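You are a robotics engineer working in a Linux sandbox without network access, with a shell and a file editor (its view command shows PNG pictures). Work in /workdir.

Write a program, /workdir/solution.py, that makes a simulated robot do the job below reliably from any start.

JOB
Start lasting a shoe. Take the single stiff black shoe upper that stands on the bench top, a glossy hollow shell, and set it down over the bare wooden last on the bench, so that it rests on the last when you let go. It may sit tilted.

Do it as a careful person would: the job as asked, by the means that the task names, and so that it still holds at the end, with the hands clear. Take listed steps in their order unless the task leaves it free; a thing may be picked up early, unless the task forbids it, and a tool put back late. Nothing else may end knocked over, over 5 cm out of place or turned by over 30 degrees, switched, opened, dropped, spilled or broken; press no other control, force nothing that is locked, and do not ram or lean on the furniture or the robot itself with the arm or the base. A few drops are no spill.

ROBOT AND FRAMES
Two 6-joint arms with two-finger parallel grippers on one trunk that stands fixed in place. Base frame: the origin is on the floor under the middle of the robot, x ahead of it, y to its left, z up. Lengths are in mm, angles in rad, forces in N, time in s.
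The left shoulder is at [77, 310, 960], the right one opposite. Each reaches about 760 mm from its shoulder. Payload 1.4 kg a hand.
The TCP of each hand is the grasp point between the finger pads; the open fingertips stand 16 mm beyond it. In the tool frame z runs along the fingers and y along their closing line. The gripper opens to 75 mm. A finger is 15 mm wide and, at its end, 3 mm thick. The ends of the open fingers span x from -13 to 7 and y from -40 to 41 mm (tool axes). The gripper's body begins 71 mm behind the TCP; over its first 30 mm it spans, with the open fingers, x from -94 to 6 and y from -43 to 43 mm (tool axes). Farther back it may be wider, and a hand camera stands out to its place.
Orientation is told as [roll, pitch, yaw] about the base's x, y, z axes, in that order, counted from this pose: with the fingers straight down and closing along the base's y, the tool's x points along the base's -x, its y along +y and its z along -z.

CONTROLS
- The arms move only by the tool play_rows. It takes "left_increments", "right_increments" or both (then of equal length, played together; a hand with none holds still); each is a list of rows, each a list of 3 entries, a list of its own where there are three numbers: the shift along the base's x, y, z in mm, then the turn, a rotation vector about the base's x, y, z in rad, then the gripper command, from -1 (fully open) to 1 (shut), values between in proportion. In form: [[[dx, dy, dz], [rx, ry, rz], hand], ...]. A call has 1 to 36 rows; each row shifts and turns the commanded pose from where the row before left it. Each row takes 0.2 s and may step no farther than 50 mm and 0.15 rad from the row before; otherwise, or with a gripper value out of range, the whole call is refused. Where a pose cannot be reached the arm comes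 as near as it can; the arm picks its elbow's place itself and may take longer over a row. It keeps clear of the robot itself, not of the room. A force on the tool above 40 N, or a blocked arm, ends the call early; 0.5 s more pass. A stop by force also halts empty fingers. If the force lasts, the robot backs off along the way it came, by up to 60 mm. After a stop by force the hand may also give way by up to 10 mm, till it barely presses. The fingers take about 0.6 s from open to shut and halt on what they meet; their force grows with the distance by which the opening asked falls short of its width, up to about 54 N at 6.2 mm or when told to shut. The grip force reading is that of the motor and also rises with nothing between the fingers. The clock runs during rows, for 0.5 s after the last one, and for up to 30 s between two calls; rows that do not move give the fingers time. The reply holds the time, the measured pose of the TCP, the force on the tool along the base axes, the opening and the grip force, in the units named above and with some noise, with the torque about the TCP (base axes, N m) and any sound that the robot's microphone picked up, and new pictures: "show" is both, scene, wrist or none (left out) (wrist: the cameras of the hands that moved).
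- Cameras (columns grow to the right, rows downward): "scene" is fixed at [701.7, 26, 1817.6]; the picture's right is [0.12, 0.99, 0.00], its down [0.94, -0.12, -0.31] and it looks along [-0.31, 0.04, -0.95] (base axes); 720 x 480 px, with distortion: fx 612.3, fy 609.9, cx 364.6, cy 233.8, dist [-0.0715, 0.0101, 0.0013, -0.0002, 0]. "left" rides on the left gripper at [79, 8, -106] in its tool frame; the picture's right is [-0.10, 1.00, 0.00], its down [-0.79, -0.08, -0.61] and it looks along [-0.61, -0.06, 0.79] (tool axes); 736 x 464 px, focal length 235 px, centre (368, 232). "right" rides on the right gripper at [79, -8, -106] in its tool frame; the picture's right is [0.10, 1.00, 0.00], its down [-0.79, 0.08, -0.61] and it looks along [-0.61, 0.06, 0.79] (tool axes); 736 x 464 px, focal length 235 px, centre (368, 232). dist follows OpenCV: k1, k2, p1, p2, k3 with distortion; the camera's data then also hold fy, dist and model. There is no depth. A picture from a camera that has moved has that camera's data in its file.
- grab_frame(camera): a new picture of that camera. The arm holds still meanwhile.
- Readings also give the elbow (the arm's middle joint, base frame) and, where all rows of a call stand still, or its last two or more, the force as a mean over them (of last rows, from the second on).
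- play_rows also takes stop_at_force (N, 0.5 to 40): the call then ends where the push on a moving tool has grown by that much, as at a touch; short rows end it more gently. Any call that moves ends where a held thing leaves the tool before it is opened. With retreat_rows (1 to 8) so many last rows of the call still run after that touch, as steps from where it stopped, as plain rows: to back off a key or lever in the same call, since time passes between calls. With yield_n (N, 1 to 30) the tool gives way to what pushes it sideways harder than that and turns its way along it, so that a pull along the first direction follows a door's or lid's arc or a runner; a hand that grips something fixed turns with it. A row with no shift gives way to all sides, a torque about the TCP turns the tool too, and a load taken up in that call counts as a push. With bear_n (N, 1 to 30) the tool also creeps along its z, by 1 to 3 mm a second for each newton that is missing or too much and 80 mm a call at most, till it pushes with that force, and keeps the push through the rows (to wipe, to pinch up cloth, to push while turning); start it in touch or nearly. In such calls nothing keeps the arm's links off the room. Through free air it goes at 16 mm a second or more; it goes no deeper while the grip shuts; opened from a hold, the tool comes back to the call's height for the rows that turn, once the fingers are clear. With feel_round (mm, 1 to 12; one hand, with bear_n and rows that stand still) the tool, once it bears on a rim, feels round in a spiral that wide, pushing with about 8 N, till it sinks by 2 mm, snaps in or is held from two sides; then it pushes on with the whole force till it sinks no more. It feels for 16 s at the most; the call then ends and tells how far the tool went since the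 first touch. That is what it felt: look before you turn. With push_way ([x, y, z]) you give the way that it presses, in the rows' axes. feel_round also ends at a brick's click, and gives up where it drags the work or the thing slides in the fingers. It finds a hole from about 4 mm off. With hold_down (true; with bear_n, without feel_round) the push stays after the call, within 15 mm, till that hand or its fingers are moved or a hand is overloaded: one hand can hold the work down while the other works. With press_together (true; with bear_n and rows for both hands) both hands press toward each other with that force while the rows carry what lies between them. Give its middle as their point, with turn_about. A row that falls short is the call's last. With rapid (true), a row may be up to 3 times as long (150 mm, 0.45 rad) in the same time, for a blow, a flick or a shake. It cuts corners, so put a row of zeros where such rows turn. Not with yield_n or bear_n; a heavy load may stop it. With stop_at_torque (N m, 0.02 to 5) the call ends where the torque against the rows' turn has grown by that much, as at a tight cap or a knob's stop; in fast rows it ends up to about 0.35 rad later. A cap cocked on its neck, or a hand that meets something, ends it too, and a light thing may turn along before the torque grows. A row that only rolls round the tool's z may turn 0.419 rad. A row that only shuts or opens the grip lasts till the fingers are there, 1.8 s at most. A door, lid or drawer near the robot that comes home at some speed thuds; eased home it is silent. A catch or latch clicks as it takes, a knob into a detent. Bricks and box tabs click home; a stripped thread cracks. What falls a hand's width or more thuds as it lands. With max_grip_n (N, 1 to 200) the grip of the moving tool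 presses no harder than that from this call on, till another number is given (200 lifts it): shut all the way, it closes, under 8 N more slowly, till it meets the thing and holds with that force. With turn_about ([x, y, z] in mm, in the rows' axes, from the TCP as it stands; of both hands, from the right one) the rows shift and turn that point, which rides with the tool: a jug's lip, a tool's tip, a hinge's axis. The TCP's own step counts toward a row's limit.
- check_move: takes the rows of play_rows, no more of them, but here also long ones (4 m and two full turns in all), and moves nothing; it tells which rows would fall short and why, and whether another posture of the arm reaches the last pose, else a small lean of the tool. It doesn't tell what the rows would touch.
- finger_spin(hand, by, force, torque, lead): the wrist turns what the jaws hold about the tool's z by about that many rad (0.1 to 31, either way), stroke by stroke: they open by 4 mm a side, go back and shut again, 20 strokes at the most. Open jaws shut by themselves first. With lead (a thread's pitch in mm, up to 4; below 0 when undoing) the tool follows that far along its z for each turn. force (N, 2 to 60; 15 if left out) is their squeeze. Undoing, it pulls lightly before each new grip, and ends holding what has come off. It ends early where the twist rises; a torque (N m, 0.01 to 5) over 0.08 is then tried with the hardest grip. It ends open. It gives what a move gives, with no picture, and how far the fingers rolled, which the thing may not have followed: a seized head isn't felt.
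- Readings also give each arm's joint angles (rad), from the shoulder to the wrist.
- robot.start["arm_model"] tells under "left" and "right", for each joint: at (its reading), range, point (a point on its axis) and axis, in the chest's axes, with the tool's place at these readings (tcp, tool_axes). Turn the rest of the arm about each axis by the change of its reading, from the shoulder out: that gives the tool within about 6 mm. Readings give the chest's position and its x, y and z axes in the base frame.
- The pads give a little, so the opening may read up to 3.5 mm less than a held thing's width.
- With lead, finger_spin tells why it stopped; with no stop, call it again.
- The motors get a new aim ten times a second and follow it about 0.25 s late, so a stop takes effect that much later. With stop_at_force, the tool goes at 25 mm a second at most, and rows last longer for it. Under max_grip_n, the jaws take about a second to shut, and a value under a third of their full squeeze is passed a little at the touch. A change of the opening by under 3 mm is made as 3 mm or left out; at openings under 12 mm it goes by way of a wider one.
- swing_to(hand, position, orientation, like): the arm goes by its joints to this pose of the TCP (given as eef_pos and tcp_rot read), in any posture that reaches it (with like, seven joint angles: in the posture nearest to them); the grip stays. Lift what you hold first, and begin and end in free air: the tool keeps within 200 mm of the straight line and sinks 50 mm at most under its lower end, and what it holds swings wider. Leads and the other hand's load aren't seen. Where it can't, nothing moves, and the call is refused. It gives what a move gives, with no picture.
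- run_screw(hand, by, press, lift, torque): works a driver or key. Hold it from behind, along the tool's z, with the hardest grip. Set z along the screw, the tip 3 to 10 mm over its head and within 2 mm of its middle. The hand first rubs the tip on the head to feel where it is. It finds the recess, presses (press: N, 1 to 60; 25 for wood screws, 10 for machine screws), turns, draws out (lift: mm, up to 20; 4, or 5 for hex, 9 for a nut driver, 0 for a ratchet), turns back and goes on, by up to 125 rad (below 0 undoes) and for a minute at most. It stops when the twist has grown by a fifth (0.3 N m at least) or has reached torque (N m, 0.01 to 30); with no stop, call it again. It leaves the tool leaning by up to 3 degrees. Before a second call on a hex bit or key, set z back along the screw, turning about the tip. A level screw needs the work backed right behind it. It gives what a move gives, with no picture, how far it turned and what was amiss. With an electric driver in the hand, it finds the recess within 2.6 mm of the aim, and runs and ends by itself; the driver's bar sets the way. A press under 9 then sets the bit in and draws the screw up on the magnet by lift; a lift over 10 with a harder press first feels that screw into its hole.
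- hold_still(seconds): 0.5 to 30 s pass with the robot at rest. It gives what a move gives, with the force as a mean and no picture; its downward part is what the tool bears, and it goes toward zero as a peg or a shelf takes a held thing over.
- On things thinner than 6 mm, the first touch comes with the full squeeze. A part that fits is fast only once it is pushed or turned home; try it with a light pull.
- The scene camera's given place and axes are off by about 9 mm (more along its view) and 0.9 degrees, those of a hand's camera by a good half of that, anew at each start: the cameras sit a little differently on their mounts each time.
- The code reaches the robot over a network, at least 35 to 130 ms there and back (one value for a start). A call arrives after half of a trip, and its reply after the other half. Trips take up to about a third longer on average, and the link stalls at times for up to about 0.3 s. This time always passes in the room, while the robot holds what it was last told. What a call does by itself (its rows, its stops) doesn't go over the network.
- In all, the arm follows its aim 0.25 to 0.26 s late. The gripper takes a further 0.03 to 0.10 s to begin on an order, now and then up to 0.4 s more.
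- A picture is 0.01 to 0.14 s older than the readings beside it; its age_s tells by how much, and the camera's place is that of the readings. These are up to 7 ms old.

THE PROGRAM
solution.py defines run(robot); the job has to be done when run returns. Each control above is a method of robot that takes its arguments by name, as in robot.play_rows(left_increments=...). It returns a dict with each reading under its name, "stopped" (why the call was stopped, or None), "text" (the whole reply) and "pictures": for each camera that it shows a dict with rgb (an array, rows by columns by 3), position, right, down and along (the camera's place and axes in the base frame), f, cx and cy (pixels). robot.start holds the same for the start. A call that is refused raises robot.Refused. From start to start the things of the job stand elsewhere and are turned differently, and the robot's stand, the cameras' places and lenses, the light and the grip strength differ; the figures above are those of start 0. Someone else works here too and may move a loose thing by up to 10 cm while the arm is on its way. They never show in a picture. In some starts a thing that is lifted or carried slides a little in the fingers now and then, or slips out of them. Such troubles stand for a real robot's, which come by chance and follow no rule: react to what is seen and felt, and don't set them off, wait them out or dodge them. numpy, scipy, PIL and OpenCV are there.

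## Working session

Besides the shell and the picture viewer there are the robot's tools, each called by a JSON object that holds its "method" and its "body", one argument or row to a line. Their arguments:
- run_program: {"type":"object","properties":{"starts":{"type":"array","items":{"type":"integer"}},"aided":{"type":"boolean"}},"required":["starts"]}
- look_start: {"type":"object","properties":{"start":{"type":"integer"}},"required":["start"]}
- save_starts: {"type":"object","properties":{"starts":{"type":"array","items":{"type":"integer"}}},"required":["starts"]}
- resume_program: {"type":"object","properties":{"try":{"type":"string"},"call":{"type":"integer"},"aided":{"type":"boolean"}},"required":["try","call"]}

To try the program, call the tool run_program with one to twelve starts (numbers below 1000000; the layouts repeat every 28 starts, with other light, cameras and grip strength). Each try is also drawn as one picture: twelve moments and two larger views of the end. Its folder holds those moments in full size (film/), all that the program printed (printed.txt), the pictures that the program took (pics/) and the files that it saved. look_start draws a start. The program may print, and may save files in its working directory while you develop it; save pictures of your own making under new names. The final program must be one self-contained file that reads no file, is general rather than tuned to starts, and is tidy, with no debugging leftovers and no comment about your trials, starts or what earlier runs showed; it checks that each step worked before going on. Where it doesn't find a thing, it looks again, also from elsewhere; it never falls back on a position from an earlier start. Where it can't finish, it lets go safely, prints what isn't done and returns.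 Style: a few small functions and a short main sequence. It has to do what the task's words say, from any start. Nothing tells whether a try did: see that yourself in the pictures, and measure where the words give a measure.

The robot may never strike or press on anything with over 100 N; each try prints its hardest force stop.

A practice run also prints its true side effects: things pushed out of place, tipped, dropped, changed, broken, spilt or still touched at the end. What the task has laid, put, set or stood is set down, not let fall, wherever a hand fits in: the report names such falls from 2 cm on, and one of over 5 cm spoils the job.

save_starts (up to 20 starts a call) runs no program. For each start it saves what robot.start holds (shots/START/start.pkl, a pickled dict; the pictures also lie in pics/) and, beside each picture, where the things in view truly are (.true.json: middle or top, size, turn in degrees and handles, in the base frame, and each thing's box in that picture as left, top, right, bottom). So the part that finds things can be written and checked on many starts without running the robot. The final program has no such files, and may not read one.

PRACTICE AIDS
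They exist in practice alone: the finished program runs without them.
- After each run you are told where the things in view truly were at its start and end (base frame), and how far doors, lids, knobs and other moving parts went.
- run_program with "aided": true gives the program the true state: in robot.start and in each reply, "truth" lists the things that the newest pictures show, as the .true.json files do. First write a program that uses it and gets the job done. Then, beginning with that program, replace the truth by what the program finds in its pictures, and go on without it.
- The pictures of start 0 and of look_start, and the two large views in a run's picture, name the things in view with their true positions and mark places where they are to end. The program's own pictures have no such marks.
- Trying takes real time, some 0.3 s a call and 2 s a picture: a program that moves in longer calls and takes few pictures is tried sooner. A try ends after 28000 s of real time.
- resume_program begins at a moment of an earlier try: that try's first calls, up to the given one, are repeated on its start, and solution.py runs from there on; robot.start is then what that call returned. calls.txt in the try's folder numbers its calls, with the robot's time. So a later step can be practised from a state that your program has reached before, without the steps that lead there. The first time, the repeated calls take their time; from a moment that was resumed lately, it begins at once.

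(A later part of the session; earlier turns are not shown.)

```bash
cd /workdir/dev; wc -l *.py; cat main.py
```

```text
    31 aff.py
    31 arm.py
    13 data.py
    19 ex1.py
    13 ex2.py
    23 exp.py
    67 fitshape.py
    64 fitshape2.py
    21 gcheck.py
    24 grip.py
    37 kin.py
   645 main.py
   617 main_v1.py
    10 mont.py
    22 off.py
    30 plan0.py
    46 reach.py
    11 replay.py
    30 rest.py
     5 show.py
    11 strip.py
     8 t.py
    63 tail.py
    73 vis0.py
  1914 total
"""Set the stiff black shoe upper down over the wooden last, toe over toe.

Both things are found by fitting their outlines to the pictures. One hand pinches the
upper's wall at the opening and carries it while the other hand's camera watches. Where
no single pinch reaches both places, the upper is set on the bench and taken anew.
Poses are 4 x 4 matrices in the base frame; a thing's own x runs from heel to toe.
"""
from copy import copy
from dataclasses import dataclass, replace
from itertools import product

import cv2
import numpy as np
from scipy.interpolate import CubicSpline
from scipy.ndimage import map_coordinates
from scipy.spatial.transform import Rotation

BENCH = 800.0            # height of the bench top
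LOW = 30.0               # the upper travels this far over bare bench
BACK_ROW = 135.0         # height kept over the things at the back of the bench
JAWS_APART = 0.33        # gripper command for an opening of 25 mm
GRIP_FORCE = 20          # N
SIDE = {"left": 1, "right": -1}


class Setback(Exception):
    """A step did not work out."""


# ---------------------------------------------------------------- poses

def pose(position=(0, 0, 0), turn=(0, 0, 0)):
    """A pose from a position and a rotation vector or matrix."""
    T = np.eye(4)
    T[:3, :3] = (Rotation.from_matrix if np.ndim(turn) == 2 else Rotation.from_rotvec)(turn).as_matrix()
    T[:3, 3] = position
    return T


def level(x, y, yaw):
    """The pose of a thing standing on the bench; arrays give many poses."""
    T = np.tile(np.eye(4), np.broadcast(x, y, yaw).shape + (1, 1))
    T[..., 0, 0], T[..., 0, 1], T[..., 1, 0], T[..., 1, 1] = np.cos(yaw), -np.sin(yaw), np.sin(yaw), np.cos(yaw)
    T[..., 0, 3], T[..., 1, 3], T[..., 2, 3] = x, y, BENCH
    return T


def heading(T):
    return np.arctan2(T[1, 0], T[0, 0])


def apply(T, points):
    """The points at pose T; many poses give many sets of points."""
    return points @ np.swapaxes(T[..., :3, :3], -1, -2) + (T[:3, 3] if T.ndim == 2 else T[..., None, :3, 3])


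def nudge(T, step):
    """T shifted and turned about its own origin; step is a shift and a rotation vector."""
    return pose(T[:3, 3] + step[:3], pose(turn=step[3:])[:3, :3] @ T[:3, :3])


def between(A, B):
    """The step that nudges A onto B."""
    return np.r_[B[:3, 3] - A[:3, 3], Rotation.from_matrix(B[:3, :3] @ A[:3, :3].T).as_rotvec()]


def raised(T, height):
    T = T.copy()
    T[..., 2, 3] += height
    return T


def size(step):
    """How far a step moves the ends of a shoe, in mm."""
    return np.linalg.norm(step[:3]) + 100 * np.linalg.norm(step[3:])


def unit(v):
    return v / np.linalg.norm(v)


# ---------------------------------------------------------------- shapes

# The upper's wall runs straight from its lower rim to its top rim: 16 stations from the toe round the left.
LOWER_RIM, TOP_RIM = (CubicSpline(range(17), rim + rim[:1], bc_type="periodic") for rim in (
    [(122, -4, 1), (108, 20, 2), (82, 41, 2), (46, 61, 2), (6, 76, 1), (-29, 81, 2), (-73, 68, 5),
     (-109, 39, 5), (-122, -3, 4), (-113, -46, 6), (-81, -75, 10), (-44, -81, 19), (-8, -73, 27),
     (41, -60, 20), (78, -47, 10), (109, -26, 3)],
    [(39, -3, 35), (34, 10, 38), (24, 20, 40), (7, 28, 43), (-13, 31, 48), (-35, 29, 52), (-61, 22, 53),
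     (-85, 10, 56), (-95, -6, 58), (-86, -22, 56), (-64, -37, 52), (-35, -46, 51), (-8, -48, 46),
     (15, -43, 42), (32, -31, 37), (39, -16, 35)]))

# Cross-sections of the last: x, its lean, middle y, half width, its taper, bottom z, top z.
LAST_SECTIONS = np.array([
    (-117, 7, 2, 0, 0, 4, 63), (-115, 10, 2, 15, 8, 3, 76), (-98, 3, 1, 31, 18, -2, 79),
    (-63, 0, 0, 34, 19, -4, 79), (-22, 4, -4, 34, 18, -3, 75), (10, 0, -3, 40, 17, -4, 58),
    (44, 0, 0, 44, 9, -6, 40), (81, 1, 2, 39, 8, -3, 31), (107, 1, 3, 30, 5, -2, 26),
    (116, 0, 3, 19, 7, 4, 20), (117, 0, 5, 1, 0, 11, 11)])

SEAT = pose((4, 5.5, 39), (0, 0.157, 0))  # the upper resting on the last, in the last's frame


def upper_mesh():
    s, t = np.arange(64) / 4, np.linspace(0, 1, 4)[:, None, None]
    return (1 - t) * LOWER_RIM(s) + t * TOP_RIM(s)


def last_mesh():
    sections = CubicSpline(range(11), LAST_SECTIONS, bc_type="natural")(np.linspace(0, 10, 31))
    x, lean, y, width, taper, bottom, top = sections.T[..., None]
    around = np.arange(20) * np.pi / 10
    across, up = (np.sign(v) * np.abs(v) ** 0.7 for v in (np.cos(around), np.sin(around)))
    t = (1 + up) / 2
    return np.stack([x + lean * t, y + (width - taper * t) * across, np.maximum(bottom + (top - bottom) * t, 0)], -1)


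def box(xs, ys, zs):
    return np.array(list(product(xs, ys, zs)), float)


def hand_parts(opening):
    """Convex pieces of a hand in its tool frame: fingers, body, wrist and camera."""
    neck = box((-22, 6), (0, 7), (-10,))
    finger = np.r_[neck, box((-7, 7), (0, 3), (16,))], np.r_[neck, box((-88, 0), (0, 26), (-57, -71))]
    return [(part + (0, opening / 2, 0)) * (1, side, 1) for part in finger for side in (1, -1)] + [
        box((-90, 4), (-44, 44), (-71, -101)), box((-85, -3), (-40, 40), (-101, -210)),
        box((-20, 40, 100), (-14, 14), (-100, -130))]


def pinch(station, lean, face):
    """The tool's pose on the upper with the wall between the pads, leaning along the wall."""
    down = LOWER_RIM(station) - TOP_RIM(station)
    normal = unit(np.cross(down, 0.7 * TOP_RIM(station, 1) + 0.3 * LOWER_RIM(station, 1)))
    down = unit(np.cross(TOP_RIM(station, 1), normal))
    y, z = face * normal, apply(pose(turn=normal * lean), down)
    return pose(TOP_RIM(station) + down * (6 + 8 * np.cos(lean)) - 8 * z, np.c_[np.cross(y, z), y, z])


MESH = {"upper": upper_mesh(), "last": last_mesh()}

# Station: leans in tens of degrees at which the open fingers clear the rest of the upper, for either face.
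PINCHES = np.array([pinch(station, np.radians(10 * lean), face) for face, table in (
    (1, {3.5: (-4, -3, -2), 4: (-4, -3, -2, -1), 4.5: (-3, -2, -1), 5: (-3, -2, -1, 0), 5.5: (-2, -1, 0, 1),
         6: (-2, -1, 0, 1), 10: (-4, -3, -2), 10.5: (-4, -3, -2), 11: (-3, -2, -1), 11.5: (-3, -2, -1)}),
    (-1, {3.5: (0, 1), 4: (0, 1, 2, 3), 4.5: (0, 1, 2, 3), 5: (1, 2, 3, 4), 5.5: (2, 3, 4), 6: (2, 3, 4),
          10: (-1, 0, 1), 10.5: (-1, 0, 1), 11: (0, 1, 2), 11.5: (1, 2, 3), 12: (2, 3, 4)}))
    for station, leans in table.items() for lean in leans])

RIM, HAND = LOWER_RIM(range(16)), np.concatenate(hand_parts(25))
STAND_OFF = pose((0, 0, -42))    # from a pinch: the fingertips just clear of the rim
LOOK_OFF = pose((-20, 0, -95))   # from a pinch: the upper in full view of the hand's camera


@dataclass(frozen=True)
class Thing:
    """The upper or the last. Pinched at grip, the upper flattens along the closing line by the share give."""

    name: str
    pose: np.ndarray
    grip: np.ndarray = None
    give: float = 0.0

    def surface(self):
        points = apply(self.pose, MESH[self.name])
        return points + self.give * self.flattening(points)

    def flattening(self, points):
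        if self.grip is None:
            return 0 * points
        _, across, _, origin = (self.pose @ self.grip)[:3].T
        return ((origin - points) @ across)[..., None] * across


# ---------------------------------------------------------------- arms

class Arm:
    """One arm. Its methods take true poses; error is what the pictures add to its readings."""

    REST = np.array([-0.14, -0.45, 1.71, 1.21, 0.96, -0.63])  # drawn back, the camera on the bench
    SLACK = np.array([12, 12, 15, 0.04, 0.04, 0.04])  # the most that the soft joints trail their command
    GAUGE = 264.0, 245.0, 60.0, 73.9  # upper arm, forearm, its offset, wrist

    def __init__(self, robot, name):
        self.robot, self.name, self.side = robot, name, SIDE[name]
        self.limits = np.delete(robot.start["arm_model"][name]["range"], 2, 0)
        self.shoulder = np.array([60.0, 300.0 * self.side, 960.0])
        self.reading, self.error, self.grip = robot.start, np.zeros(6), -1.0
        self.load = None  # while it holds the upper: the tool's pose on it
        self.command = self.read()

    def read(self):
        turn = Rotation.from_euler("xyz", self.reading[self.name + "_tcp_rot"]).as_matrix()
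        return pose(self.reading[self.name + "_eef_pos"], turn @ np.diag([-1, 1, -1]))

    def tool(self):
        return nudge(self.read(), self.error)

    def solve(self, T):
        """Joint angles for tool poses, and their least margin to a limit (negative: out of reach)."""
        upper, fore, offset, hand = self.GAUGE
        x, y, z = (T[..., :3, k] for k in range(3))
        wrist = T[..., :3, 3] - 44 * x - 166.3 * z - self.shoulder
        swing = np.arctan2(wrist[..., 1], wrist[..., 0])
        c, s = np.cos(swing), np.sin(swing)
        dip = np.arctan2(-z[..., 2], z[..., 0] * c + z[..., 1] * s)
        yaw = np.arcsin(np.clip(z[..., 1] * c - z[..., 0] * s, -1, 1))
        up = np.stack([c * np.sin(dip), s * np.sin(dip), np.cos(dip)], -1)
        roll = np.arctan2((y * up).sum(-1), -(x * up).sum(-1))
        out = np.hypot(wrist[..., 0], wrist[..., 1]) - 20 - hand * np.cos(dip)
        high = wrist[..., 2] + hand * np.sin(dip)
        span, lower = np.hypot(out, high), np.hypot(fore, offset)
        lift = np.arctan2(out, high) - np.arccos(np.clip((upper**2 + span**2 - lower**2) / (2 * upper * span), -1, 1))
        bend = np.arccos(np.clip((span**2 - upper**2 - lower**2) / (2 * upper * lower), -1, 1)) + np.arctan2(offset, fore)
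        q = np.stack([-self.side * swing, lift, bend, dip + np.pi / 2 - lift - bend,
                      np.pi / 2 + self.side * yaw, -self.side * roll], -1)
        margin = np.minimum(q - self.limits[:, 0], self.limits[:, 1] - q).min(-1)
        return q, np.minimum(margin, (upper + lower - span) / 150)

    def forward(self, q):
        upper, fore, offset, hand = self.GAUGE
        return (pose(self.shoulder, (0, 0, -self.side * q[0])) @ pose((20, 0, 0), (0, q[1], 0))
                @ pose((0, 0, upper), (0, q[2] - np.pi / 2, 0)) @ pose((fore, 0, offset), (0, q[3], 0))
                @ pose((hand, 0, 0), (0, 0, self.side * (q[4] - np.pi / 2)))
                @ pose(turn=(-self.side * q[5], 0, 0)) @ pose((166.3, 0, -44), (0, np.pi / 2, 0)))

    def play(self, commands, pace, **options):
        """Send the tool through commanded poses, pace mm a row at the most."""
        rows = []
        for T in commands:
            step = between(self.command, T)
            count = max(1, int(np.ceil(max(np.linalg.norm(step[:3]), 300 * np.linalg.norm(step[3:])) / pace)))
            rows += [[(step[:3] / count).tolist(), (step[3:] / count).tolist(), self.grip]] * count
            self.command = T
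        for first in range(0, len(rows), 36):
            self.reading = self.robot.play_rows(**{self.name + "_increments": rows[first:first + 36]}, **options)
            if self.reading["stopped"]:
                self.command = self.read()
                raise Setback(f"the {self.name} arm was stopped: {self.reading['stopped']}")

    def move(self, poses, pace=25):
        """Move through true poses, as steps from where the tool is now."""
        slack = np.clip(between(self.read(), self.command), -self.SLACK, self.SLACK)
        self.play([nudge(T, slack - self.error) for T in poses], pace)

    def swing(self, q):
        """Move by the joints, through free air."""
        start = self.solve(self.command)[0]
        q = np.clip(q, self.limits[:, 0] + 0.05, self.limits[:, 1] - 0.05)
        way = np.array([self.forward(v) for v in np.linspace(start, q, int(np.abs(q - start).max() / 0.07) + 2)])
        lowest = apply(way, HAND)[..., 2].min(-1)
        self.play(raised(way, np.maximum(lowest[[0, -1]].min() - lowest, 0))[1:], 42)

    def jaws(self, grip, force=GRIP_FORCE):
        self.grip = grip
        self.play([self.command] * 3, 1, max_grip_n=force)

    def holds(self):
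        return self.grip == 1 and self.reading[self.name + "_grip_width"] > 0.6

    def rest(self):
        self.swing(self.REST)

    def parts(self):
        """Convex pieces of the hand and the forearm, in the base frame."""
        parts = [apply(self.tool(), part) for part in hand_parts(self.reading[self.name + "_grip_width"])]
        link = box((-45, 45), (-45, 45), (-45, 60))
        return parts + [np.r_[link + self.reading[self.name + "_elbow"], link + apply(self.tool(), np.array([-44, 0, -200]))]]


# ---------------------------------------------------------------- pictures

def camera_pose(picture):
    return pose(picture["position"], np.c_[picture["right"], picture["down"], picture["along"]])


def sample(image, pixels, order=0):
    return map_coordinates(image, [pixels[..., 1], pixels[..., 0]], order=order, mode="nearest")


class View:
    """A picture with its camera. The camera rides on pivot, which is off by error."""

    def __init__(self, name, picture, mount, error, arms):
        self.name, self.spread = name, np.repeat((5, 0.009) if name == "scene" else (6, 0.025), 3)
        self.focal = np.array([picture["f"], picture.get("fy", picture["f"])])
        self.centre = np.array([picture["cx"], picture["cy"]])
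        self.rgb = picture["rgb"]
        if "dist" in picture:
            lens = np.r_[np.c_[np.diag(self.focal), self.centre], [[0, 0, 1]]]
            self.rgb = cv2.undistort(self.rgb, lens, np.array(picture["dist"], float))
        self.pivot, self.mount = camera_pose(picture) @ np.linalg.inv(mount), mount
        self.error, self.camera = error, nudge(self.pivot, error) @ mount
        self.blind = np.zeros(self.rgb.shape[:2], np.uint8)
        for part in (part for arm in arms for part in arm.parts()):
            pixels, depth = self.project(part)
            if depth.min() > 15:
                cv2.fillConvexPoly(self.blind, cv2.convexHull(pixels.astype(np.int32)), 1)
        self.blind = cv2.dilate(self.blind, np.ones((15, 15)))
        self.read_colours()

    def corrected(self, error):
        view = copy(self)
        view.error, view.camera = error, nudge(self.pivot, error) @ self.mount
        return view

    def project(self, points):
        local = (points - self.camera[:3, 3]) @ self.camera[:3, :3]
        return local[..., :2] / np.maximum(local[..., 2:], 10) * self.focal + self.centre, local[..., 2]

    def sees(self, pixels):
        inside = (pixels > 3).all(-1) & (pixels < np.array(self.blind.shape[::-1]) - 4).all(-1)
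        return inside & (sample(self.blind, pixels) == 0)

    def read_colours(self):
        """Maps of what looks like the upper, the last and bare bench, judged against the bench's own colour."""
< truncated lines 342-394 >
...s[:, None] + steps[:, None] * normal[:, None], (normal[:, ::-1] * (1, -1))[:, None]
        profile = np.mean([sample(self.cue[name], line + s * along, 1) for s in (-1.5, 0, 1.5)], 0)
        drop = sum(np.roll(profile, s, 1) - np.roll(profile, -s, 1) for s in range(1, half + 1))[:, half:-half] / half
        steps = steps[half:-half]
        best = np.clip(np.argmax(drop * np.exp(-0.7 * (steps / reach) ** 2), 1), 1, len(steps) - 2)
        before, peak, after = (drop[np.arange(len(best)), best + s] for s in (-1, 0, 1))
        return steps[best] + np.clip((after - before) / np.maximum(4 * peak - 2 * before - 2 * after, 1e-3), -0.5, 0.5), peak

    def slope(self, points, normal):
        """Pixels moved along the normals for each mm that the points move."""
        local = (points - self.camera[:3, 3]) @ self.camera[:3, :3]
        scaled = normal * self.focal / local[:, 2:]
        return np.c_[scaled, -(scaled * local[:, :2]).sum(1) / local[:, 2]] @ self.camera[:3, :3].T

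    def match(self, thing, reach):
        """Slide the thing's silhouette over the picture: the best score, and the thing moved on the bench to match."""
        mask = np.isfinite(self.draw(thing))[::2, ::2].astype(np.float32)
        band = cv2.dilate(mask, np.ones((9, 9))) - mask
        if mask.sum() < 30:
            return 0.0, thing
        x, y, w, h = cv2.boundingRect((mask + band).astype(np.uint8))
        score, r = 0, reach // 2
        for part, image in ((mask, self.cue[thing.name] - 0.5), (band, 0.5 - np.maximum(*self.cue.values()))):
            image = np.pad(np.where(self.blind, 0, image)[::2, ::2], r).astype(np.float32)
            score = score + cv2.matchTemplate(image[y:y + h + 2 * r, x:x + w + 2 * r], part[y:y + h, x:x + w] / part.sum(), cv2.TM_CCORR)
        _, best, _, at = cv2.minMaxLoc(score)
        middle = thing.pose[:3, 3] + (0, 0, 30)
        pixel = self.project(middle)[0] + 2 * (np.array(at) - r)
        ray = self.camera[:3, :3] @ np.r_[(pixel - self.centre) / self.focal, 1]
        shift = self.camera[:3, 3] + ray * (middle[2] - self.camera[2, 3]) / min(ray[2], -0.05) - middle
        return best, replace(thing, pose=pose(shift * (1, 1, 0)) @ thing.pose)


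# How far a thing may be off: its shift, turn and give.
STANDING = np.array([15, 15, 0.7, 0.006, 0.006, 0.15, 0.1])
LOOSE = np.array([12, 12, 12, 0.1, 0.1, 0.1, 0.1])


def fit(views, things, spreads, reaches=(20, 20, 14, 10, 7, 5, 4, 4)):
    """Fit the things, and the cameras' errors, to the edges in the views.

    Returns the things, the errors and, by thing and view, the mm of outline that match and that are in sight.
    """
    guesses, split = things, 7 * len(things)
    prior = 1 / np.concatenate(list(spreads) + [view.spread for view in views]) ** 2
    total, support = np.zeros(len(prior)), np.zeros((len(things), len(views), 2))
    errors = first = np.array([view.error for view in views])
    for reach in reaches:
        matrix, vector = np.diag(prior), -prior * total
        for v, view in enumerate(views):
            view = view.corrected(errors[v])
            depths = {thing.name: view.draw(thing) for thing in things}
            for n, thing in enumerate(things):
                points, pixels, normal, length = view.outline(thing, depths)
                per_mm = view.focal[0] / view.project(points)[1]
                grain = np.maximum(0.8 * per_mm, 1)  # pixels to a step of the search: close edges are sought farther
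                off, clear = view.edges(thing.name, pixels, normal * grain[:, None], reach)
                slope, noise = view.slope(points, normal / grain[:, None]), np.hypot(1, per_mm) / grain
                weight = np.clip(clear / 0.3, 0, 1) ** 2 * length / grain / 20 / noise**2 / (1 + (off / (0.3 * reach)) ** 2)
                rows = np.zeros((len(points), len(prior)))
                rows[:, 7 * n:7 * n + 7] = np.c_[slope, np.cross(points - thing.pose[:3, 3], slope),
                                                 (slope * thing.flattening(points)).sum(1) / (1 - thing.give)]
                rows[:, split + 6 * v:split + 6 * v + 6] = -np.c_[slope, np.cross(points - view.pivot[:3, 3], slope)]
                matrix, vector = matrix + rows.T @ (rows * weight[:, None]), vector + rows.T @ (weight * off)
                support[n, v] = (length / per_mm)[(np.abs(off) < 1.8 * noise) & (clear > 0.15)].sum(), (length / per_mm).sum()
        total += np.linalg.solve(matrix, vector)
        things = [replace(thing, pose=nudge(thing.pose, step[:6]), give=np.clip(thing.give + step[6], 0, 0.6))
                  for thing, step in zip(guesses, total[:split].reshape(-1, 7))]
        errors = first + total[split:].reshape(-1, 6)
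    return things, errors, support


def agrees(support, share, least):
    matched, in_sight = support.sum(0)
    return matched >= max(least, share * in_sight)


def search(views, name):
    """Seek a thing standing anywhere on the bench, in one view after the other; None if it is in none."""
    for view in views:
        xs, pitch = ((520,), 180) if view.name == "scene" else (range(400, 700, 70), 70)
        reach = 2 * int(0.36 * pitch * view.focal[0] / (view.camera[2, 3] - BENCH))
        guesses = level(*box(xs, range(-450, 451, pitch), np.arange(24) * np.pi / 12).T)
        tried, best = [], (0, None)
        for _, thing in sorted((view.match(Thing(name, T), reach) for T in guesses), key=lambda match: -match[0]):
            if len(tried) < 6 and all(size(between(thing.pose, T)) > 60 for T in tried):
                tried.append(thing.pose)
                (thing,), (error,), (support,) = fit([view], [thing], [STANDING], (10, 7, 5, 4, 4))
                score = view.corrected(error).match(thing, 2)[0] + support[0, 0] / (support[0, 1] + 100)
                if agrees(support, 0.68, 250) and score > best[0]:
                    best = score, thing
        if best[1]:
            return best[1]


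# ---------------------------------------------------------------- what is known

class Cell:
    """The arms, the cameras and what they have shown of the bench."""

    def __init__(self, robot):
        self.robot, self.arms = robot, {name: Arm(robot, name) for name in SIDE}
        self.mounts = {"scene": np.eye(4)} | {name: np.linalg.inv(arm.read()) @ camera_pose(robot.start["pictures"][name])
                                              for name, arm in self.arms.items()}
        self.errors = {"scene": np.zeros(6)} | {name: arm.error for name, arm in self.arms.items()}
        self.upper = self.last = None

    def views(self):
        return [View(name, self.robot.grab_frame(camera=name)["pictures"][name], self.mounts[name],
                     error.copy(), self.arms.values()) for name, error in self.errors.items()]

    def follow(self, views, upper, spread):
        """Fit the upper from this guess, and the last, which is sought anew if it has been moved."""
        things, errors, support = fit(views, [upper, self.last], [spread, STANDING])
        if not agrees(support[1], 0.6, 0):
            things, errors, support = fit(views, [upper, search(views, "last") or self.last], [spread, STANDING])
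        for thing, seen, least in zip(things, support, (300, 0)):
            if not agrees(seen, 0.6 if least else 0.45, least):
                raise Setback(f"the {thing.name} is not where it was expected")
        self.upper, self.last = things
        for name, error in zip(self.errors, errors):
            self.errors[name][:] = error

    def survey(self):
        """Find both things and the free strip of the bench, with the arms out of the way."""
        for arm in self.arms.values():
            arm.rest()
        for error in self.errors.values():
            error[:] = 0
        views = self.views()
        upper, self.last = search(views, "upper") or self.upper, search(views[:1], "last") or self.last or search(views, "last")
        if not upper or not self.last:
            raise Setback("the upper or the last was not found")
        near = np.linalg.norm((upper.pose - self.last.pose)[:2, 3]) < 120
        self.follow(views, Thing("upper", raised(upper.pose, 30 * near)), LOOSE if near else STANDING)
        self.map_bench(views[0].corrected(self.errors["scene"]))

    def map_bench(self, view):
        """Mark where the bench is free, and the near and far edge of the free strip."""
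        covered = np.isfinite(view.draw(self.upper)) | np.isfinite(view.draw(self.last))
        self.overview, self.free = view, view.bare | cv2.dilate(covered.astype(np.uint8), np.ones((21, 21)))
        xs = np.arange(250, 900, 5)
        pixels = view.project(box(xs, range(-330, 331, 5), (BENCH,)).reshape(len(xs), -1, 3))[0]
        seen = view.sees(pixels)
        taken = xs[(sample(self.free, pixels) & seen).sum(1) <= 0.85 * seen.sum(1)]
        middle = (self.upper.pose[0, 3] + self.last.pose[0, 3]) / 2
        self.near, self.far = taken[taken < middle].max(initial=xs[0]), taken[taken > middle].min(initial=xs[-1])

    def headroom(self, points, over_last=True):
        """How far each set of points is above the height that is safe over the last and the back row."""
        safe = BACK_ROW - 4 * np.maximum(self.far - 10 - points[..., 0], 0)
        if over_last:
            x, y, _ = np.moveaxis(apply(np.linalg.inv(self.last.pose), points), -1, 0)
            gap = np.hypot(np.maximum(np.abs(x) - 80, 0), y) - 45
            safe = np.maximum(safe, 98 - 3 * np.maximum(gap - 28, 0))
        return (points[..., 2] - BENCH - np.maximum(safe, 0)).min(-1)


# ---------------------------------------------------------------- planning

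def ease(cell, T, on_last=False):
    """For poses of the upper, by arm and pinch: the least joint margin in coming, pinching and lifting."""
    tools = T[..., None, :, :] @ PINCHES
    room = cell.headroom(apply(tools, HAND), not on_last) > (0 if on_last else -15)
    steps = (tools, 0), (tools @ STAND_OFF, 0), (raised(tools, 75), 0), (tools @ LOOK_OFF, 0.1)
    return np.concatenate([np.where(room, np.min([arm.solve(step)[1] + spare for step, spare in steps], 0), -1)
                           for arm in cell.arms.values()], -1)


def free_spots(cell):
    """Poses at which the upper may stand on the bench."""
    x, y, yaw = np.meshgrid(cell.near + np.array([100, 130, 160]), range(-440, 441, 40), np.arange(24) * np.pi / 12)
    spots = level(x.ravel(), y.ravel(), yaw.ravel())
    pixels = cell.overview.project(apply(spots, np.r_[RIM * (1, 1.1, 0), RIM * (0.6, 0.6, 0)]))[0]
    free = (sample(cell.free, pixels) & cell.overview.sees(pixels)).all(-1)
    return spots[free & (cell.headroom(apply(spots, np.r_[RIM, 0.6 * RIM])) > -30)]


def route(cell, arm, load, start, goal):
    """The upper's way from over start to over goal, level and as low as is safe, and its least joint margin."""
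    t = np.linspace(0, 1, 25)
    short = (heading(goal) - heading(start) + np.pi) % (2 * np.pi) - np.pi
    turn, bow, timing = box((short, short - np.copysign(2 * np.pi, short)), (0, -35, 35), (1, 0.45, 2.2)).T[..., None]
    x, y = start[:2, 3, None] + t * (goal - start)[:2, 3, None]
    x = x + bow * np.sin(np.pi * t)
    ways = level(x, y, heading(start) + turn * t**timing)
    lift = np.maximum(-cell.headroom(apply(ways, np.r_[RIM, 0.6 * RIM, apply(load, HAND)])), LOW)
    ways = raised(ways, (lift[:, None] - 14 * np.abs(t[:, None] - t) / t[1]).max(-1))
    margins = arm.solve(ways @ load)[1].min(-1)
    best = np.argmax(np.minimum(margins, 0.2) - 0.01 * np.abs(turn[:, 0]) - 0.001 * (ways[..., 2, 3] - BENCH).mean(-1)
                     - 0.005 * np.maximum(cell.near + 80 - x, 0).max(-1))
    return ways[best], margins[best]


def plan(cell):
    """The next move: the arm, its pinch, and the spot to set the upper on, or None for the last."""
    upper, seat, spots = cell.upper.pose, cell.last.pose @ SEAT, free_spots(cell)
    here, there, elsewhere = ease(cell, upper, height(upper) > 6), ease(cell, seat, True), ease(cell, spots)
    options = [(min(margin, 0.28), margin, k, None) for k, margin in enumerate(np.minimum(here, there))]
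    for moves in (1, 2, 3):
        onward = np.minimum(elsewhere, np.minimum(elsewhere, there).max(1, initial=-1)[:, None])
        there = onward.max(0, initial=-1)
        margins = np.minimum(here, onward)
        options += [(min(margins[n, k], 0.28) - 0.11 * moves, margins[n, k], k, spots[n]) for n, k in np.argwhere(margins > 0.04)]
    options.sort(key=lambda option: -option[0] - 0.02 * option[1])
    for _, margin, k, spot in options[:300]:
        arm, load = list(cell.arms.values())[k // len(PINCHES)], PINCHES[k % len(PINCHES)]
        if margin > 0.04 and route(cell, arm, load, upper, seat if spot is None else spot)[1] > 0.04:
            return arm, load, spot
    raise Setback("no way to move the upper is within reach")


def height(T):
    return T[2, 3] - BENCH


# ---------------------------------------------------------------- handling

def look_at_load(cell, arm):
    """Find the held upper and the last anew."""
    if not arm.holds():
        raise Setback("the upper is not between the fingers")
    grip = pose(cell.upper.grip[:3, 3], arm.load[:3, :3])
    cell.follow(cell.views(), replace(cell.upper, pose=arm.tool() @ np.linalg.inv(arm.load), grip=grip), LOOSE)
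    arm.load = np.linalg.inv(cell.upper.pose) @ arm.tool()


def pick(cell, arm, load):
    arm.jaws(JAWS_APART)
    arm.swing(arm.solve(raised(cell.upper.pose @ load @ LOOK_OFF, 50))[0])
    for back in (LOOK_OFF, STAND_OFF):
        arm.move([cell.upper.pose @ load @ back])
        cell.follow(cell.views(), cell.upper, LOOSE if height(cell.upper.pose) > 6 else STANDING)
    arm.move([cell.upper.pose @ load @ STAND_OFF, cell.upper.pose @ load], 8)
    arm.jaws(1)
    arm.load, cell.upper = load, replace(cell.upper, grip=load, give=0.33)
    arm.move([raised(arm.tool(), LOW + 5)], 8)
    look_at_load(cell, arm)


def goal_of(cell, spot):
    return cell.last.pose @ SEAT if spot is None else spot


def carry(cell, arm, spot):
    way = route(cell, arm, arm.load, cell.upper.pose, goal_of(cell, spot))[0]
    arm.move(way @ arm.load, 18)
    look_at_load(cell, arm)


def set_down(cell, arm, spot):
    for above in (45, 18, 6, 0)[spot is not None:]:
        arm.move([raised(goal_of(cell, spot), above) @ arm.load], 6)
        look_at_load(cell, arm)
    arm.jaws(1, 4)
    look_at_load(cell, arm)
    let_go(cell, arm)


def let_go(cell, arm):
    arm.jaws(JAWS_APART)
    cell.upper = Thing("upper", cell.upper.pose)
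    cell.follow(cell.views(), cell.upper, LOOSE)
    arm.load = None
    arm.move([arm.tool() @ STAND_OFF], 8)
    arm.move([arm.tool() @ STAND_OFF, raised(arm.tool() @ STAND_OFF, 60)])


def run(robot):
    cell = Cell(robot)
    for _ in range(4):
        cell.survey()
        if height(cell.upper.pose) > 6:
            return
        arm, load, spot = plan(cell)
        pick(cell, arm, load)
        carry(cell, arm, spot)
        set_down(cell, arm, spot)
```

```bash
cd /workdir/dev; cat tail.py; echo ------; cat build.sh; echo ------; cat exp.py; echo -----; cat show.py; echo ------; cat rest.py; ls ../runs; ls ../runs/012_start17; cat ../runs/012_start17/calls.txt
```

```text
# ======== practice logging
import sys, pickle, traceback
_N=[0]; _TRUTH={}; _LOG=[]; _CELL=[]
def _fmt(T):
    e=np.degrees(Rotation.from_matrix(T[:3,:3]).as_euler('xyz'))
    return '(%.0f %.0f %.0f|%.0f %.0f %.0f)'%(*T[:3,3],*e)
def _overlay(view,things):
    im=(255*(view.rgb/255.)**0.7).astype(np.uint8)
    depths={t.name:view.draw(t) for t in things}
    for t in things:
        for p in view.outline(t,depths)[1]: cv2.circle(im,tuple(int(v) for v in np.round(p)),1,(255,0,0) if t.name=='upper' else (0,255,0),-1)
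    c,_=cv2.findContours(view.blind,cv2.RETR_LIST,cv2.CHAIN_APPROX_NONE); cv2.drawContours(im,c,-1,(0,128,255),1)
    out=np.zeros((480,736,3),np.uint8); h,w=min(480,im.shape[0]),min(736,im.shape[1]); out[:h,:w]=im[:h,:w]
    return out
_fit=fit
def fit(views,things,spreads,*a):
    out,errs,sup=_fit(views,things,spreads,*a)
    if len(things)<2: return out,errs,sup
    _N[0]+=1; who='<'.join(sys._getframe(k).f_code.co_name for k in (2,3)); U,L=out
    rel=np.linalg.inv(L.pose)@U.pose; c=apply(np.linalg.inv(L.pose),(lambda p:p+U.give*U.flattening(p))(apply(U.pose,np.array([0,0,29.]))))
    s='#%d %s U%s g%.2f rel%s c%s d%.0f/%.0f '%(_N[0],who,_fmt(U.pose),U.give,_fmt(rel),np.round(c).astype(int).tolist(),*(size(between(a.pose,b.pose)) for a,b in zip(things,out)))
    s+=' | '.join(' '.join('%s%d/%d'%(v.name[0],*r) for v,r in zip(views,x)) for x in sup)
    for v,e in zip(views,errs):
        arm=_CELL[0].arms.get(v.name) if _CELL else None
        if arm and U.grip is not None and arm.grip==1: s+=' hold'+_fmt(np.linalg.inv(_CELL[1])@np.linalg.inv(U.pose)@nudge(v.pivot,e))
    if len(_TRUTH)==2:
        T=level(*_TRUTH['L']['centre'][:2],np.radians(_TRUTH['L']['yaw'])); c=apply(np.linalg.inv(T),np.array(_TRUTH['U']['centre'],float))
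        s+='\n      TRUE c%s dyaw %.0f tilt %s last %s %s'%(np.round(c).astype(int).tolist(),(_TRUTH['U']['yaw']-_TRUTH['L']['yaw']+180)%360-180,_TRUTH['U']['tilt'],_TRUTH['L']['centre'],_TRUTH['L']['yaw'])
    print(s,file=_F)
    cv2.imwrite('o%02d.jpg'%_N[0],np.hstack([_overlay(v.corrected(e),out) for v,e in zip(views,errs)])[...,::-1])
    _LOG.append(dict(n=_N[0],who=who,before=[vars(t) for t in things],after=[vars(t) for t in out],errs=errs,spreads=spreads,truth=dict(_TRUTH),
        views=[dict(name=v.name,png=cv2.imencode('.jpg',v.rgb,[1,97])[1],focal=v.focal,centre=v.centre,pivot=v.pivot,mount=v.mount,blind=np.packbits(v.blind),shape=v.blind.shape,error=v.error) for v in views]))
    return out,errs,sup
_plan=plan
def plan(cell):
    arm,load,spot=_plan(cell); _CELL[:]=cell,load
    s='PLAN %s %s %s near/far %s %s'%(arm.name,np.argmin(np.abs(PINCHES-load).sum((1,2))),None if spot is None else _fmt(spot),cell.near,cell.far)
    print(s); print(s,file=_F)
    return arm,load,spot
class _Spy:
    def __init__(s,r): s.r=r; s.start=r.start; s.Refused=r.Refused
    def __getattr__(s,n):
        def f(**k):
            out=getattr(s.r,n)(**k)
            t=out.get('truth'); t=t.get('things',[]) if isinstance(t,dict) else t
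            for x in t or []:
                if 'stiffened' in x['name']: _TRUTH['U']=x
                if 'flat last' in x['name']: _TRUTH['L']=x
            if n=='play_rows':
                h='left' if 'left_increments' in k else 'right'
                who=[fr.name for fr in traceback.extract_stack()[-5:-2]]
                if 'rest' not in who or out['stopped']: print('   .',out['time_s'],'<'.join(who[::-1]),h[0],len(k[h+'_increments']),out[h+'_eef_pos'],'F',out[h+'_force'],'w',out[h+'_grip_width'],out[h+'_grasp_force'],out['stopped'] or '',*[l for l in out['text'].split('\n') if 'ound' in l or 'short' in l or 'reach' in l],file=_F)
            return out
        return f
_run=run
def run(robot):
    global _F
    _F=open('log.txt','w')
    try: _run(_Spy(robot))
    except Exception: print(traceback.format_exc()[-500:]); traceback.print_exc(file=_F)
    pickle.dump(_LOG,open('fits.pkl','wb')); _F.close()
------
cat /workdir/dev/main.py /workdir/dev/tail.py > /workdir/solution.py
------

def pick(cell, arm, load):
    arm.jaws(JAWS_APART)
    arm.swing(arm.solve(raised(cell.poses["upper"] @ load @ LOOK_OFF, 50))[0])
    for back in (LOOK_OFF, STAND_OFF):
        arm.move([cell.poses["upper"] @ load @ back])
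        look_at_upper(cell, arm)
    grip = cell.poses["upper"] @ load
    def snap():
        P=dict(cell.poses); E={k:v.copy() for k,v in cell.errors.items()}
        cell.poses['upper']=arm.tool()@np.linalg.inv(load)
        cell.refine(cell.views(('left','right','scene')),upper=LOOSE,last=STANDING)
        cell.poses=P
        for k in E: cell.errors[k][:]=E[k]
    def shut(n):
        arm.grip=1
        arm.reading=cell.robot.play_rows(left_increments=[[[0,0,0],[0,0,0],1]]*5,max_grip_n=n)
    arm.move([grip @ STAND_OFF, grip], 8)
    shut(6); snap()
    arm.move([raised(arm.tool(), LOW)], 8); snap()
    for n in (12,20,35,200,12):
        shut(n); snap()
    raise Setback('end')
-----
import sys,cv2,glob,numpy as np
run=glob.glob('/workdir/runs/*'+sys.argv[1])[-1] if not sys.argv[1].startswith('/') else sys.argv[1]
scale=float(sys.argv[2]); ims=[cv2.imread(f'{run}/o{int(n):02d}.jpg') for n in sys.argv[3:]]
w=max(i.shape[1] for i in ims); M=np.vstack([np.pad(i,((0,0),(0,w-i.shape[1]),(0,0))) for i in ims])
cv2.imwrite('/workdir/dev/a.png',cv2.resize(M,None,fx=scale,fy=scale,interpolation=cv2.INTER_AREA))
------
from vis0 import *
from scipy.optimize import minimize
from scipy.spatial import cKDTree
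U=np.load('up_mesh.npy');L=np.load('la_mesh.npy')
def dense(M,a,b):
    M=np.concatenate([M,M[:,:1]],1); i,j=np.meshgrid(np.linspace(0,M.shape[0]-1,a),np.linspace(0,M.shape[1]-1,b),indexing='ij')
    return np.stack([map_coordinates(M[...,k],[i,j],order=1) for k in range(3)],-1)
Ld=dense(L,300,200); N=np.cross(np.gradient(Ld,axis=0),np.gradient(Ld,axis=1)); N/=np.linalg.norm(N,axis=2,keepdims=True)+1e-9
if N[150,100,2]<0: N=-N
tree=cKDTree(Ld.reshape(-1,3)); Lp=Ld.reshape(-1,3); N=N.reshape(-1,3)
def sdf(P):
    d,k=tree.query(P); return d*np.sign(((P-Lp[k])*N[k]).sum(1))
g=np.mgrid[-170:171:2,-110:111:2,-10:131:2].astype(float)
import os
if not os.path.exists('sdf.npy'): np.save('sdf.npy',sdf(g.reshape(3,-1).T).reshape(g.shape[1:]))
S=np.load('sdf.npy')
def sd(P): return map_coordinates(S,((P-[-170,-110,-10])/2).T,order=1,mode='nearest')
Ud=dense(U,16,129); A=np.linalg.norm(np.cross(np.gradient(Ud,axis=0),np.gradient(Ud,axis=1)),axis=2); com=(Ud*A[...,None]).sum((0,1))/A.sum()
Up=Ud.reshape(-1,3)
def TT(p): return pose(Rot.from_euler('xyz',p[3:]/100).as_matrix(),p[:3])
if __name__=='__main__':
  print('com',com)
  p=np.array([0,5,40,0,10,0.])
  for x in (10,5,0,-5,-10,-14,-18,-22,-26,-30,-35):
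    def f(v):
        T=TT(np.r_[x,v[:2],0,v[2],0]); P=apply(T,Up)
        return apply(T,com)[2]+2*(np.minimum(sd(P)-1.5,0)**2).sum()+2*(np.minimum(P[:,2]-0.5,0)**2).sum()
    r=minimize(f,[3,45,10],method='Nelder-Mead',options=dict(initial_simplex=np.array([3,45,10])+np.r_[np.zeros((1,3)),-4*np.eye(3)],xatol=.05)); v=r.x
    T=TT(np.r_[x,v[:2],0,v[2],0]); P=apply(T,Up); c=sd(P)<1.7
    print(x,'y,z,pitch',v[:2].round(1),np.degrees(v[2]/100).round(1),'centre',apply(T,np.array([0,0,29.])).round(0),'low',P[:,2].min().round(1),'contacts',Up[c].round(0).astype(int).tolist()[:6])
002_start0
003_start11
003_start15
003_start3
003_start9
004_start13
005_start15
006_start0
007_start0
008_start17
009_start17
010_start17
011_start17
012_start17
calls.txt
film
film.png
fits.pkl
log.txt
o01.jpg
o02.jpg
o03.jpg
o04.jpg
o05.jpg
o06.jpg
o07.jpg
o08.jpg
o09.jpg
o10.jpg
o11.jpg
o12.jpg
pics
printed.txt
solution.py
1 2.4 s play_rows
2 6.9 s play_rows
3 7.0 s grab_frame
4 7.1 s grab_frame
5 7.2 s grab_frame
6 12.9 s play_rows
7 16.5 s play_rows
8 17.4 s play_rows
9 17.5 s grab_frame
10 17.6 s grab_frame
11 17.6 s grab_frame
12 19.0 s play_rows
13 19.0 s grab_frame
14 19.1 s grab_frame
15 19.2 s grab_frame
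16 21.3 s play_rows
17 24.1 s play_rows
18 25.7 s play_rows
19 25.7 s grab_frame
20 25.8 s grab_frame
21 25.9 s grab_frame
22 31.6 s play_rows
23 31.7 s grab_frame
24 31.8 s grab_frame
25 31.8 s grab_frame
26 34.8 s play_rows
27 34.8 s grab_frame
28 34.9 s grab_frame
29 35.0 s grab_frame
30 36.7 s play_rows
31 36.7 s grab_frame
32 36.8 s grab_frame
33 36.9 s grab_frame
34 38.0 s play_rows
35 38.0 s grab_frame
36 38.1 s grab_frame
37 38.2 s grab_frame
38 39.5 s play_rows
39 39.5 s grab_frame
40 39.6 s grab_frame
41 39.7 s grab_frame
42 41.0 s play_rows
43 41.1 s grab_frame
44 41.1 s grab_frame
45 41.2 s grab_frame
46 42.7 s play_rows
47 42.8 s grab_frame
48 42.8 s grab_frame
49 42.9 s grab_frame
50 44.8 s play_rows
51 46.3 s play_rows
52 51.1 s play_rows
53 51.8 s play_rows
54 51.9 s grab_frame
55 51.9 s grab_frame
56 52.0 s grab_frame
```

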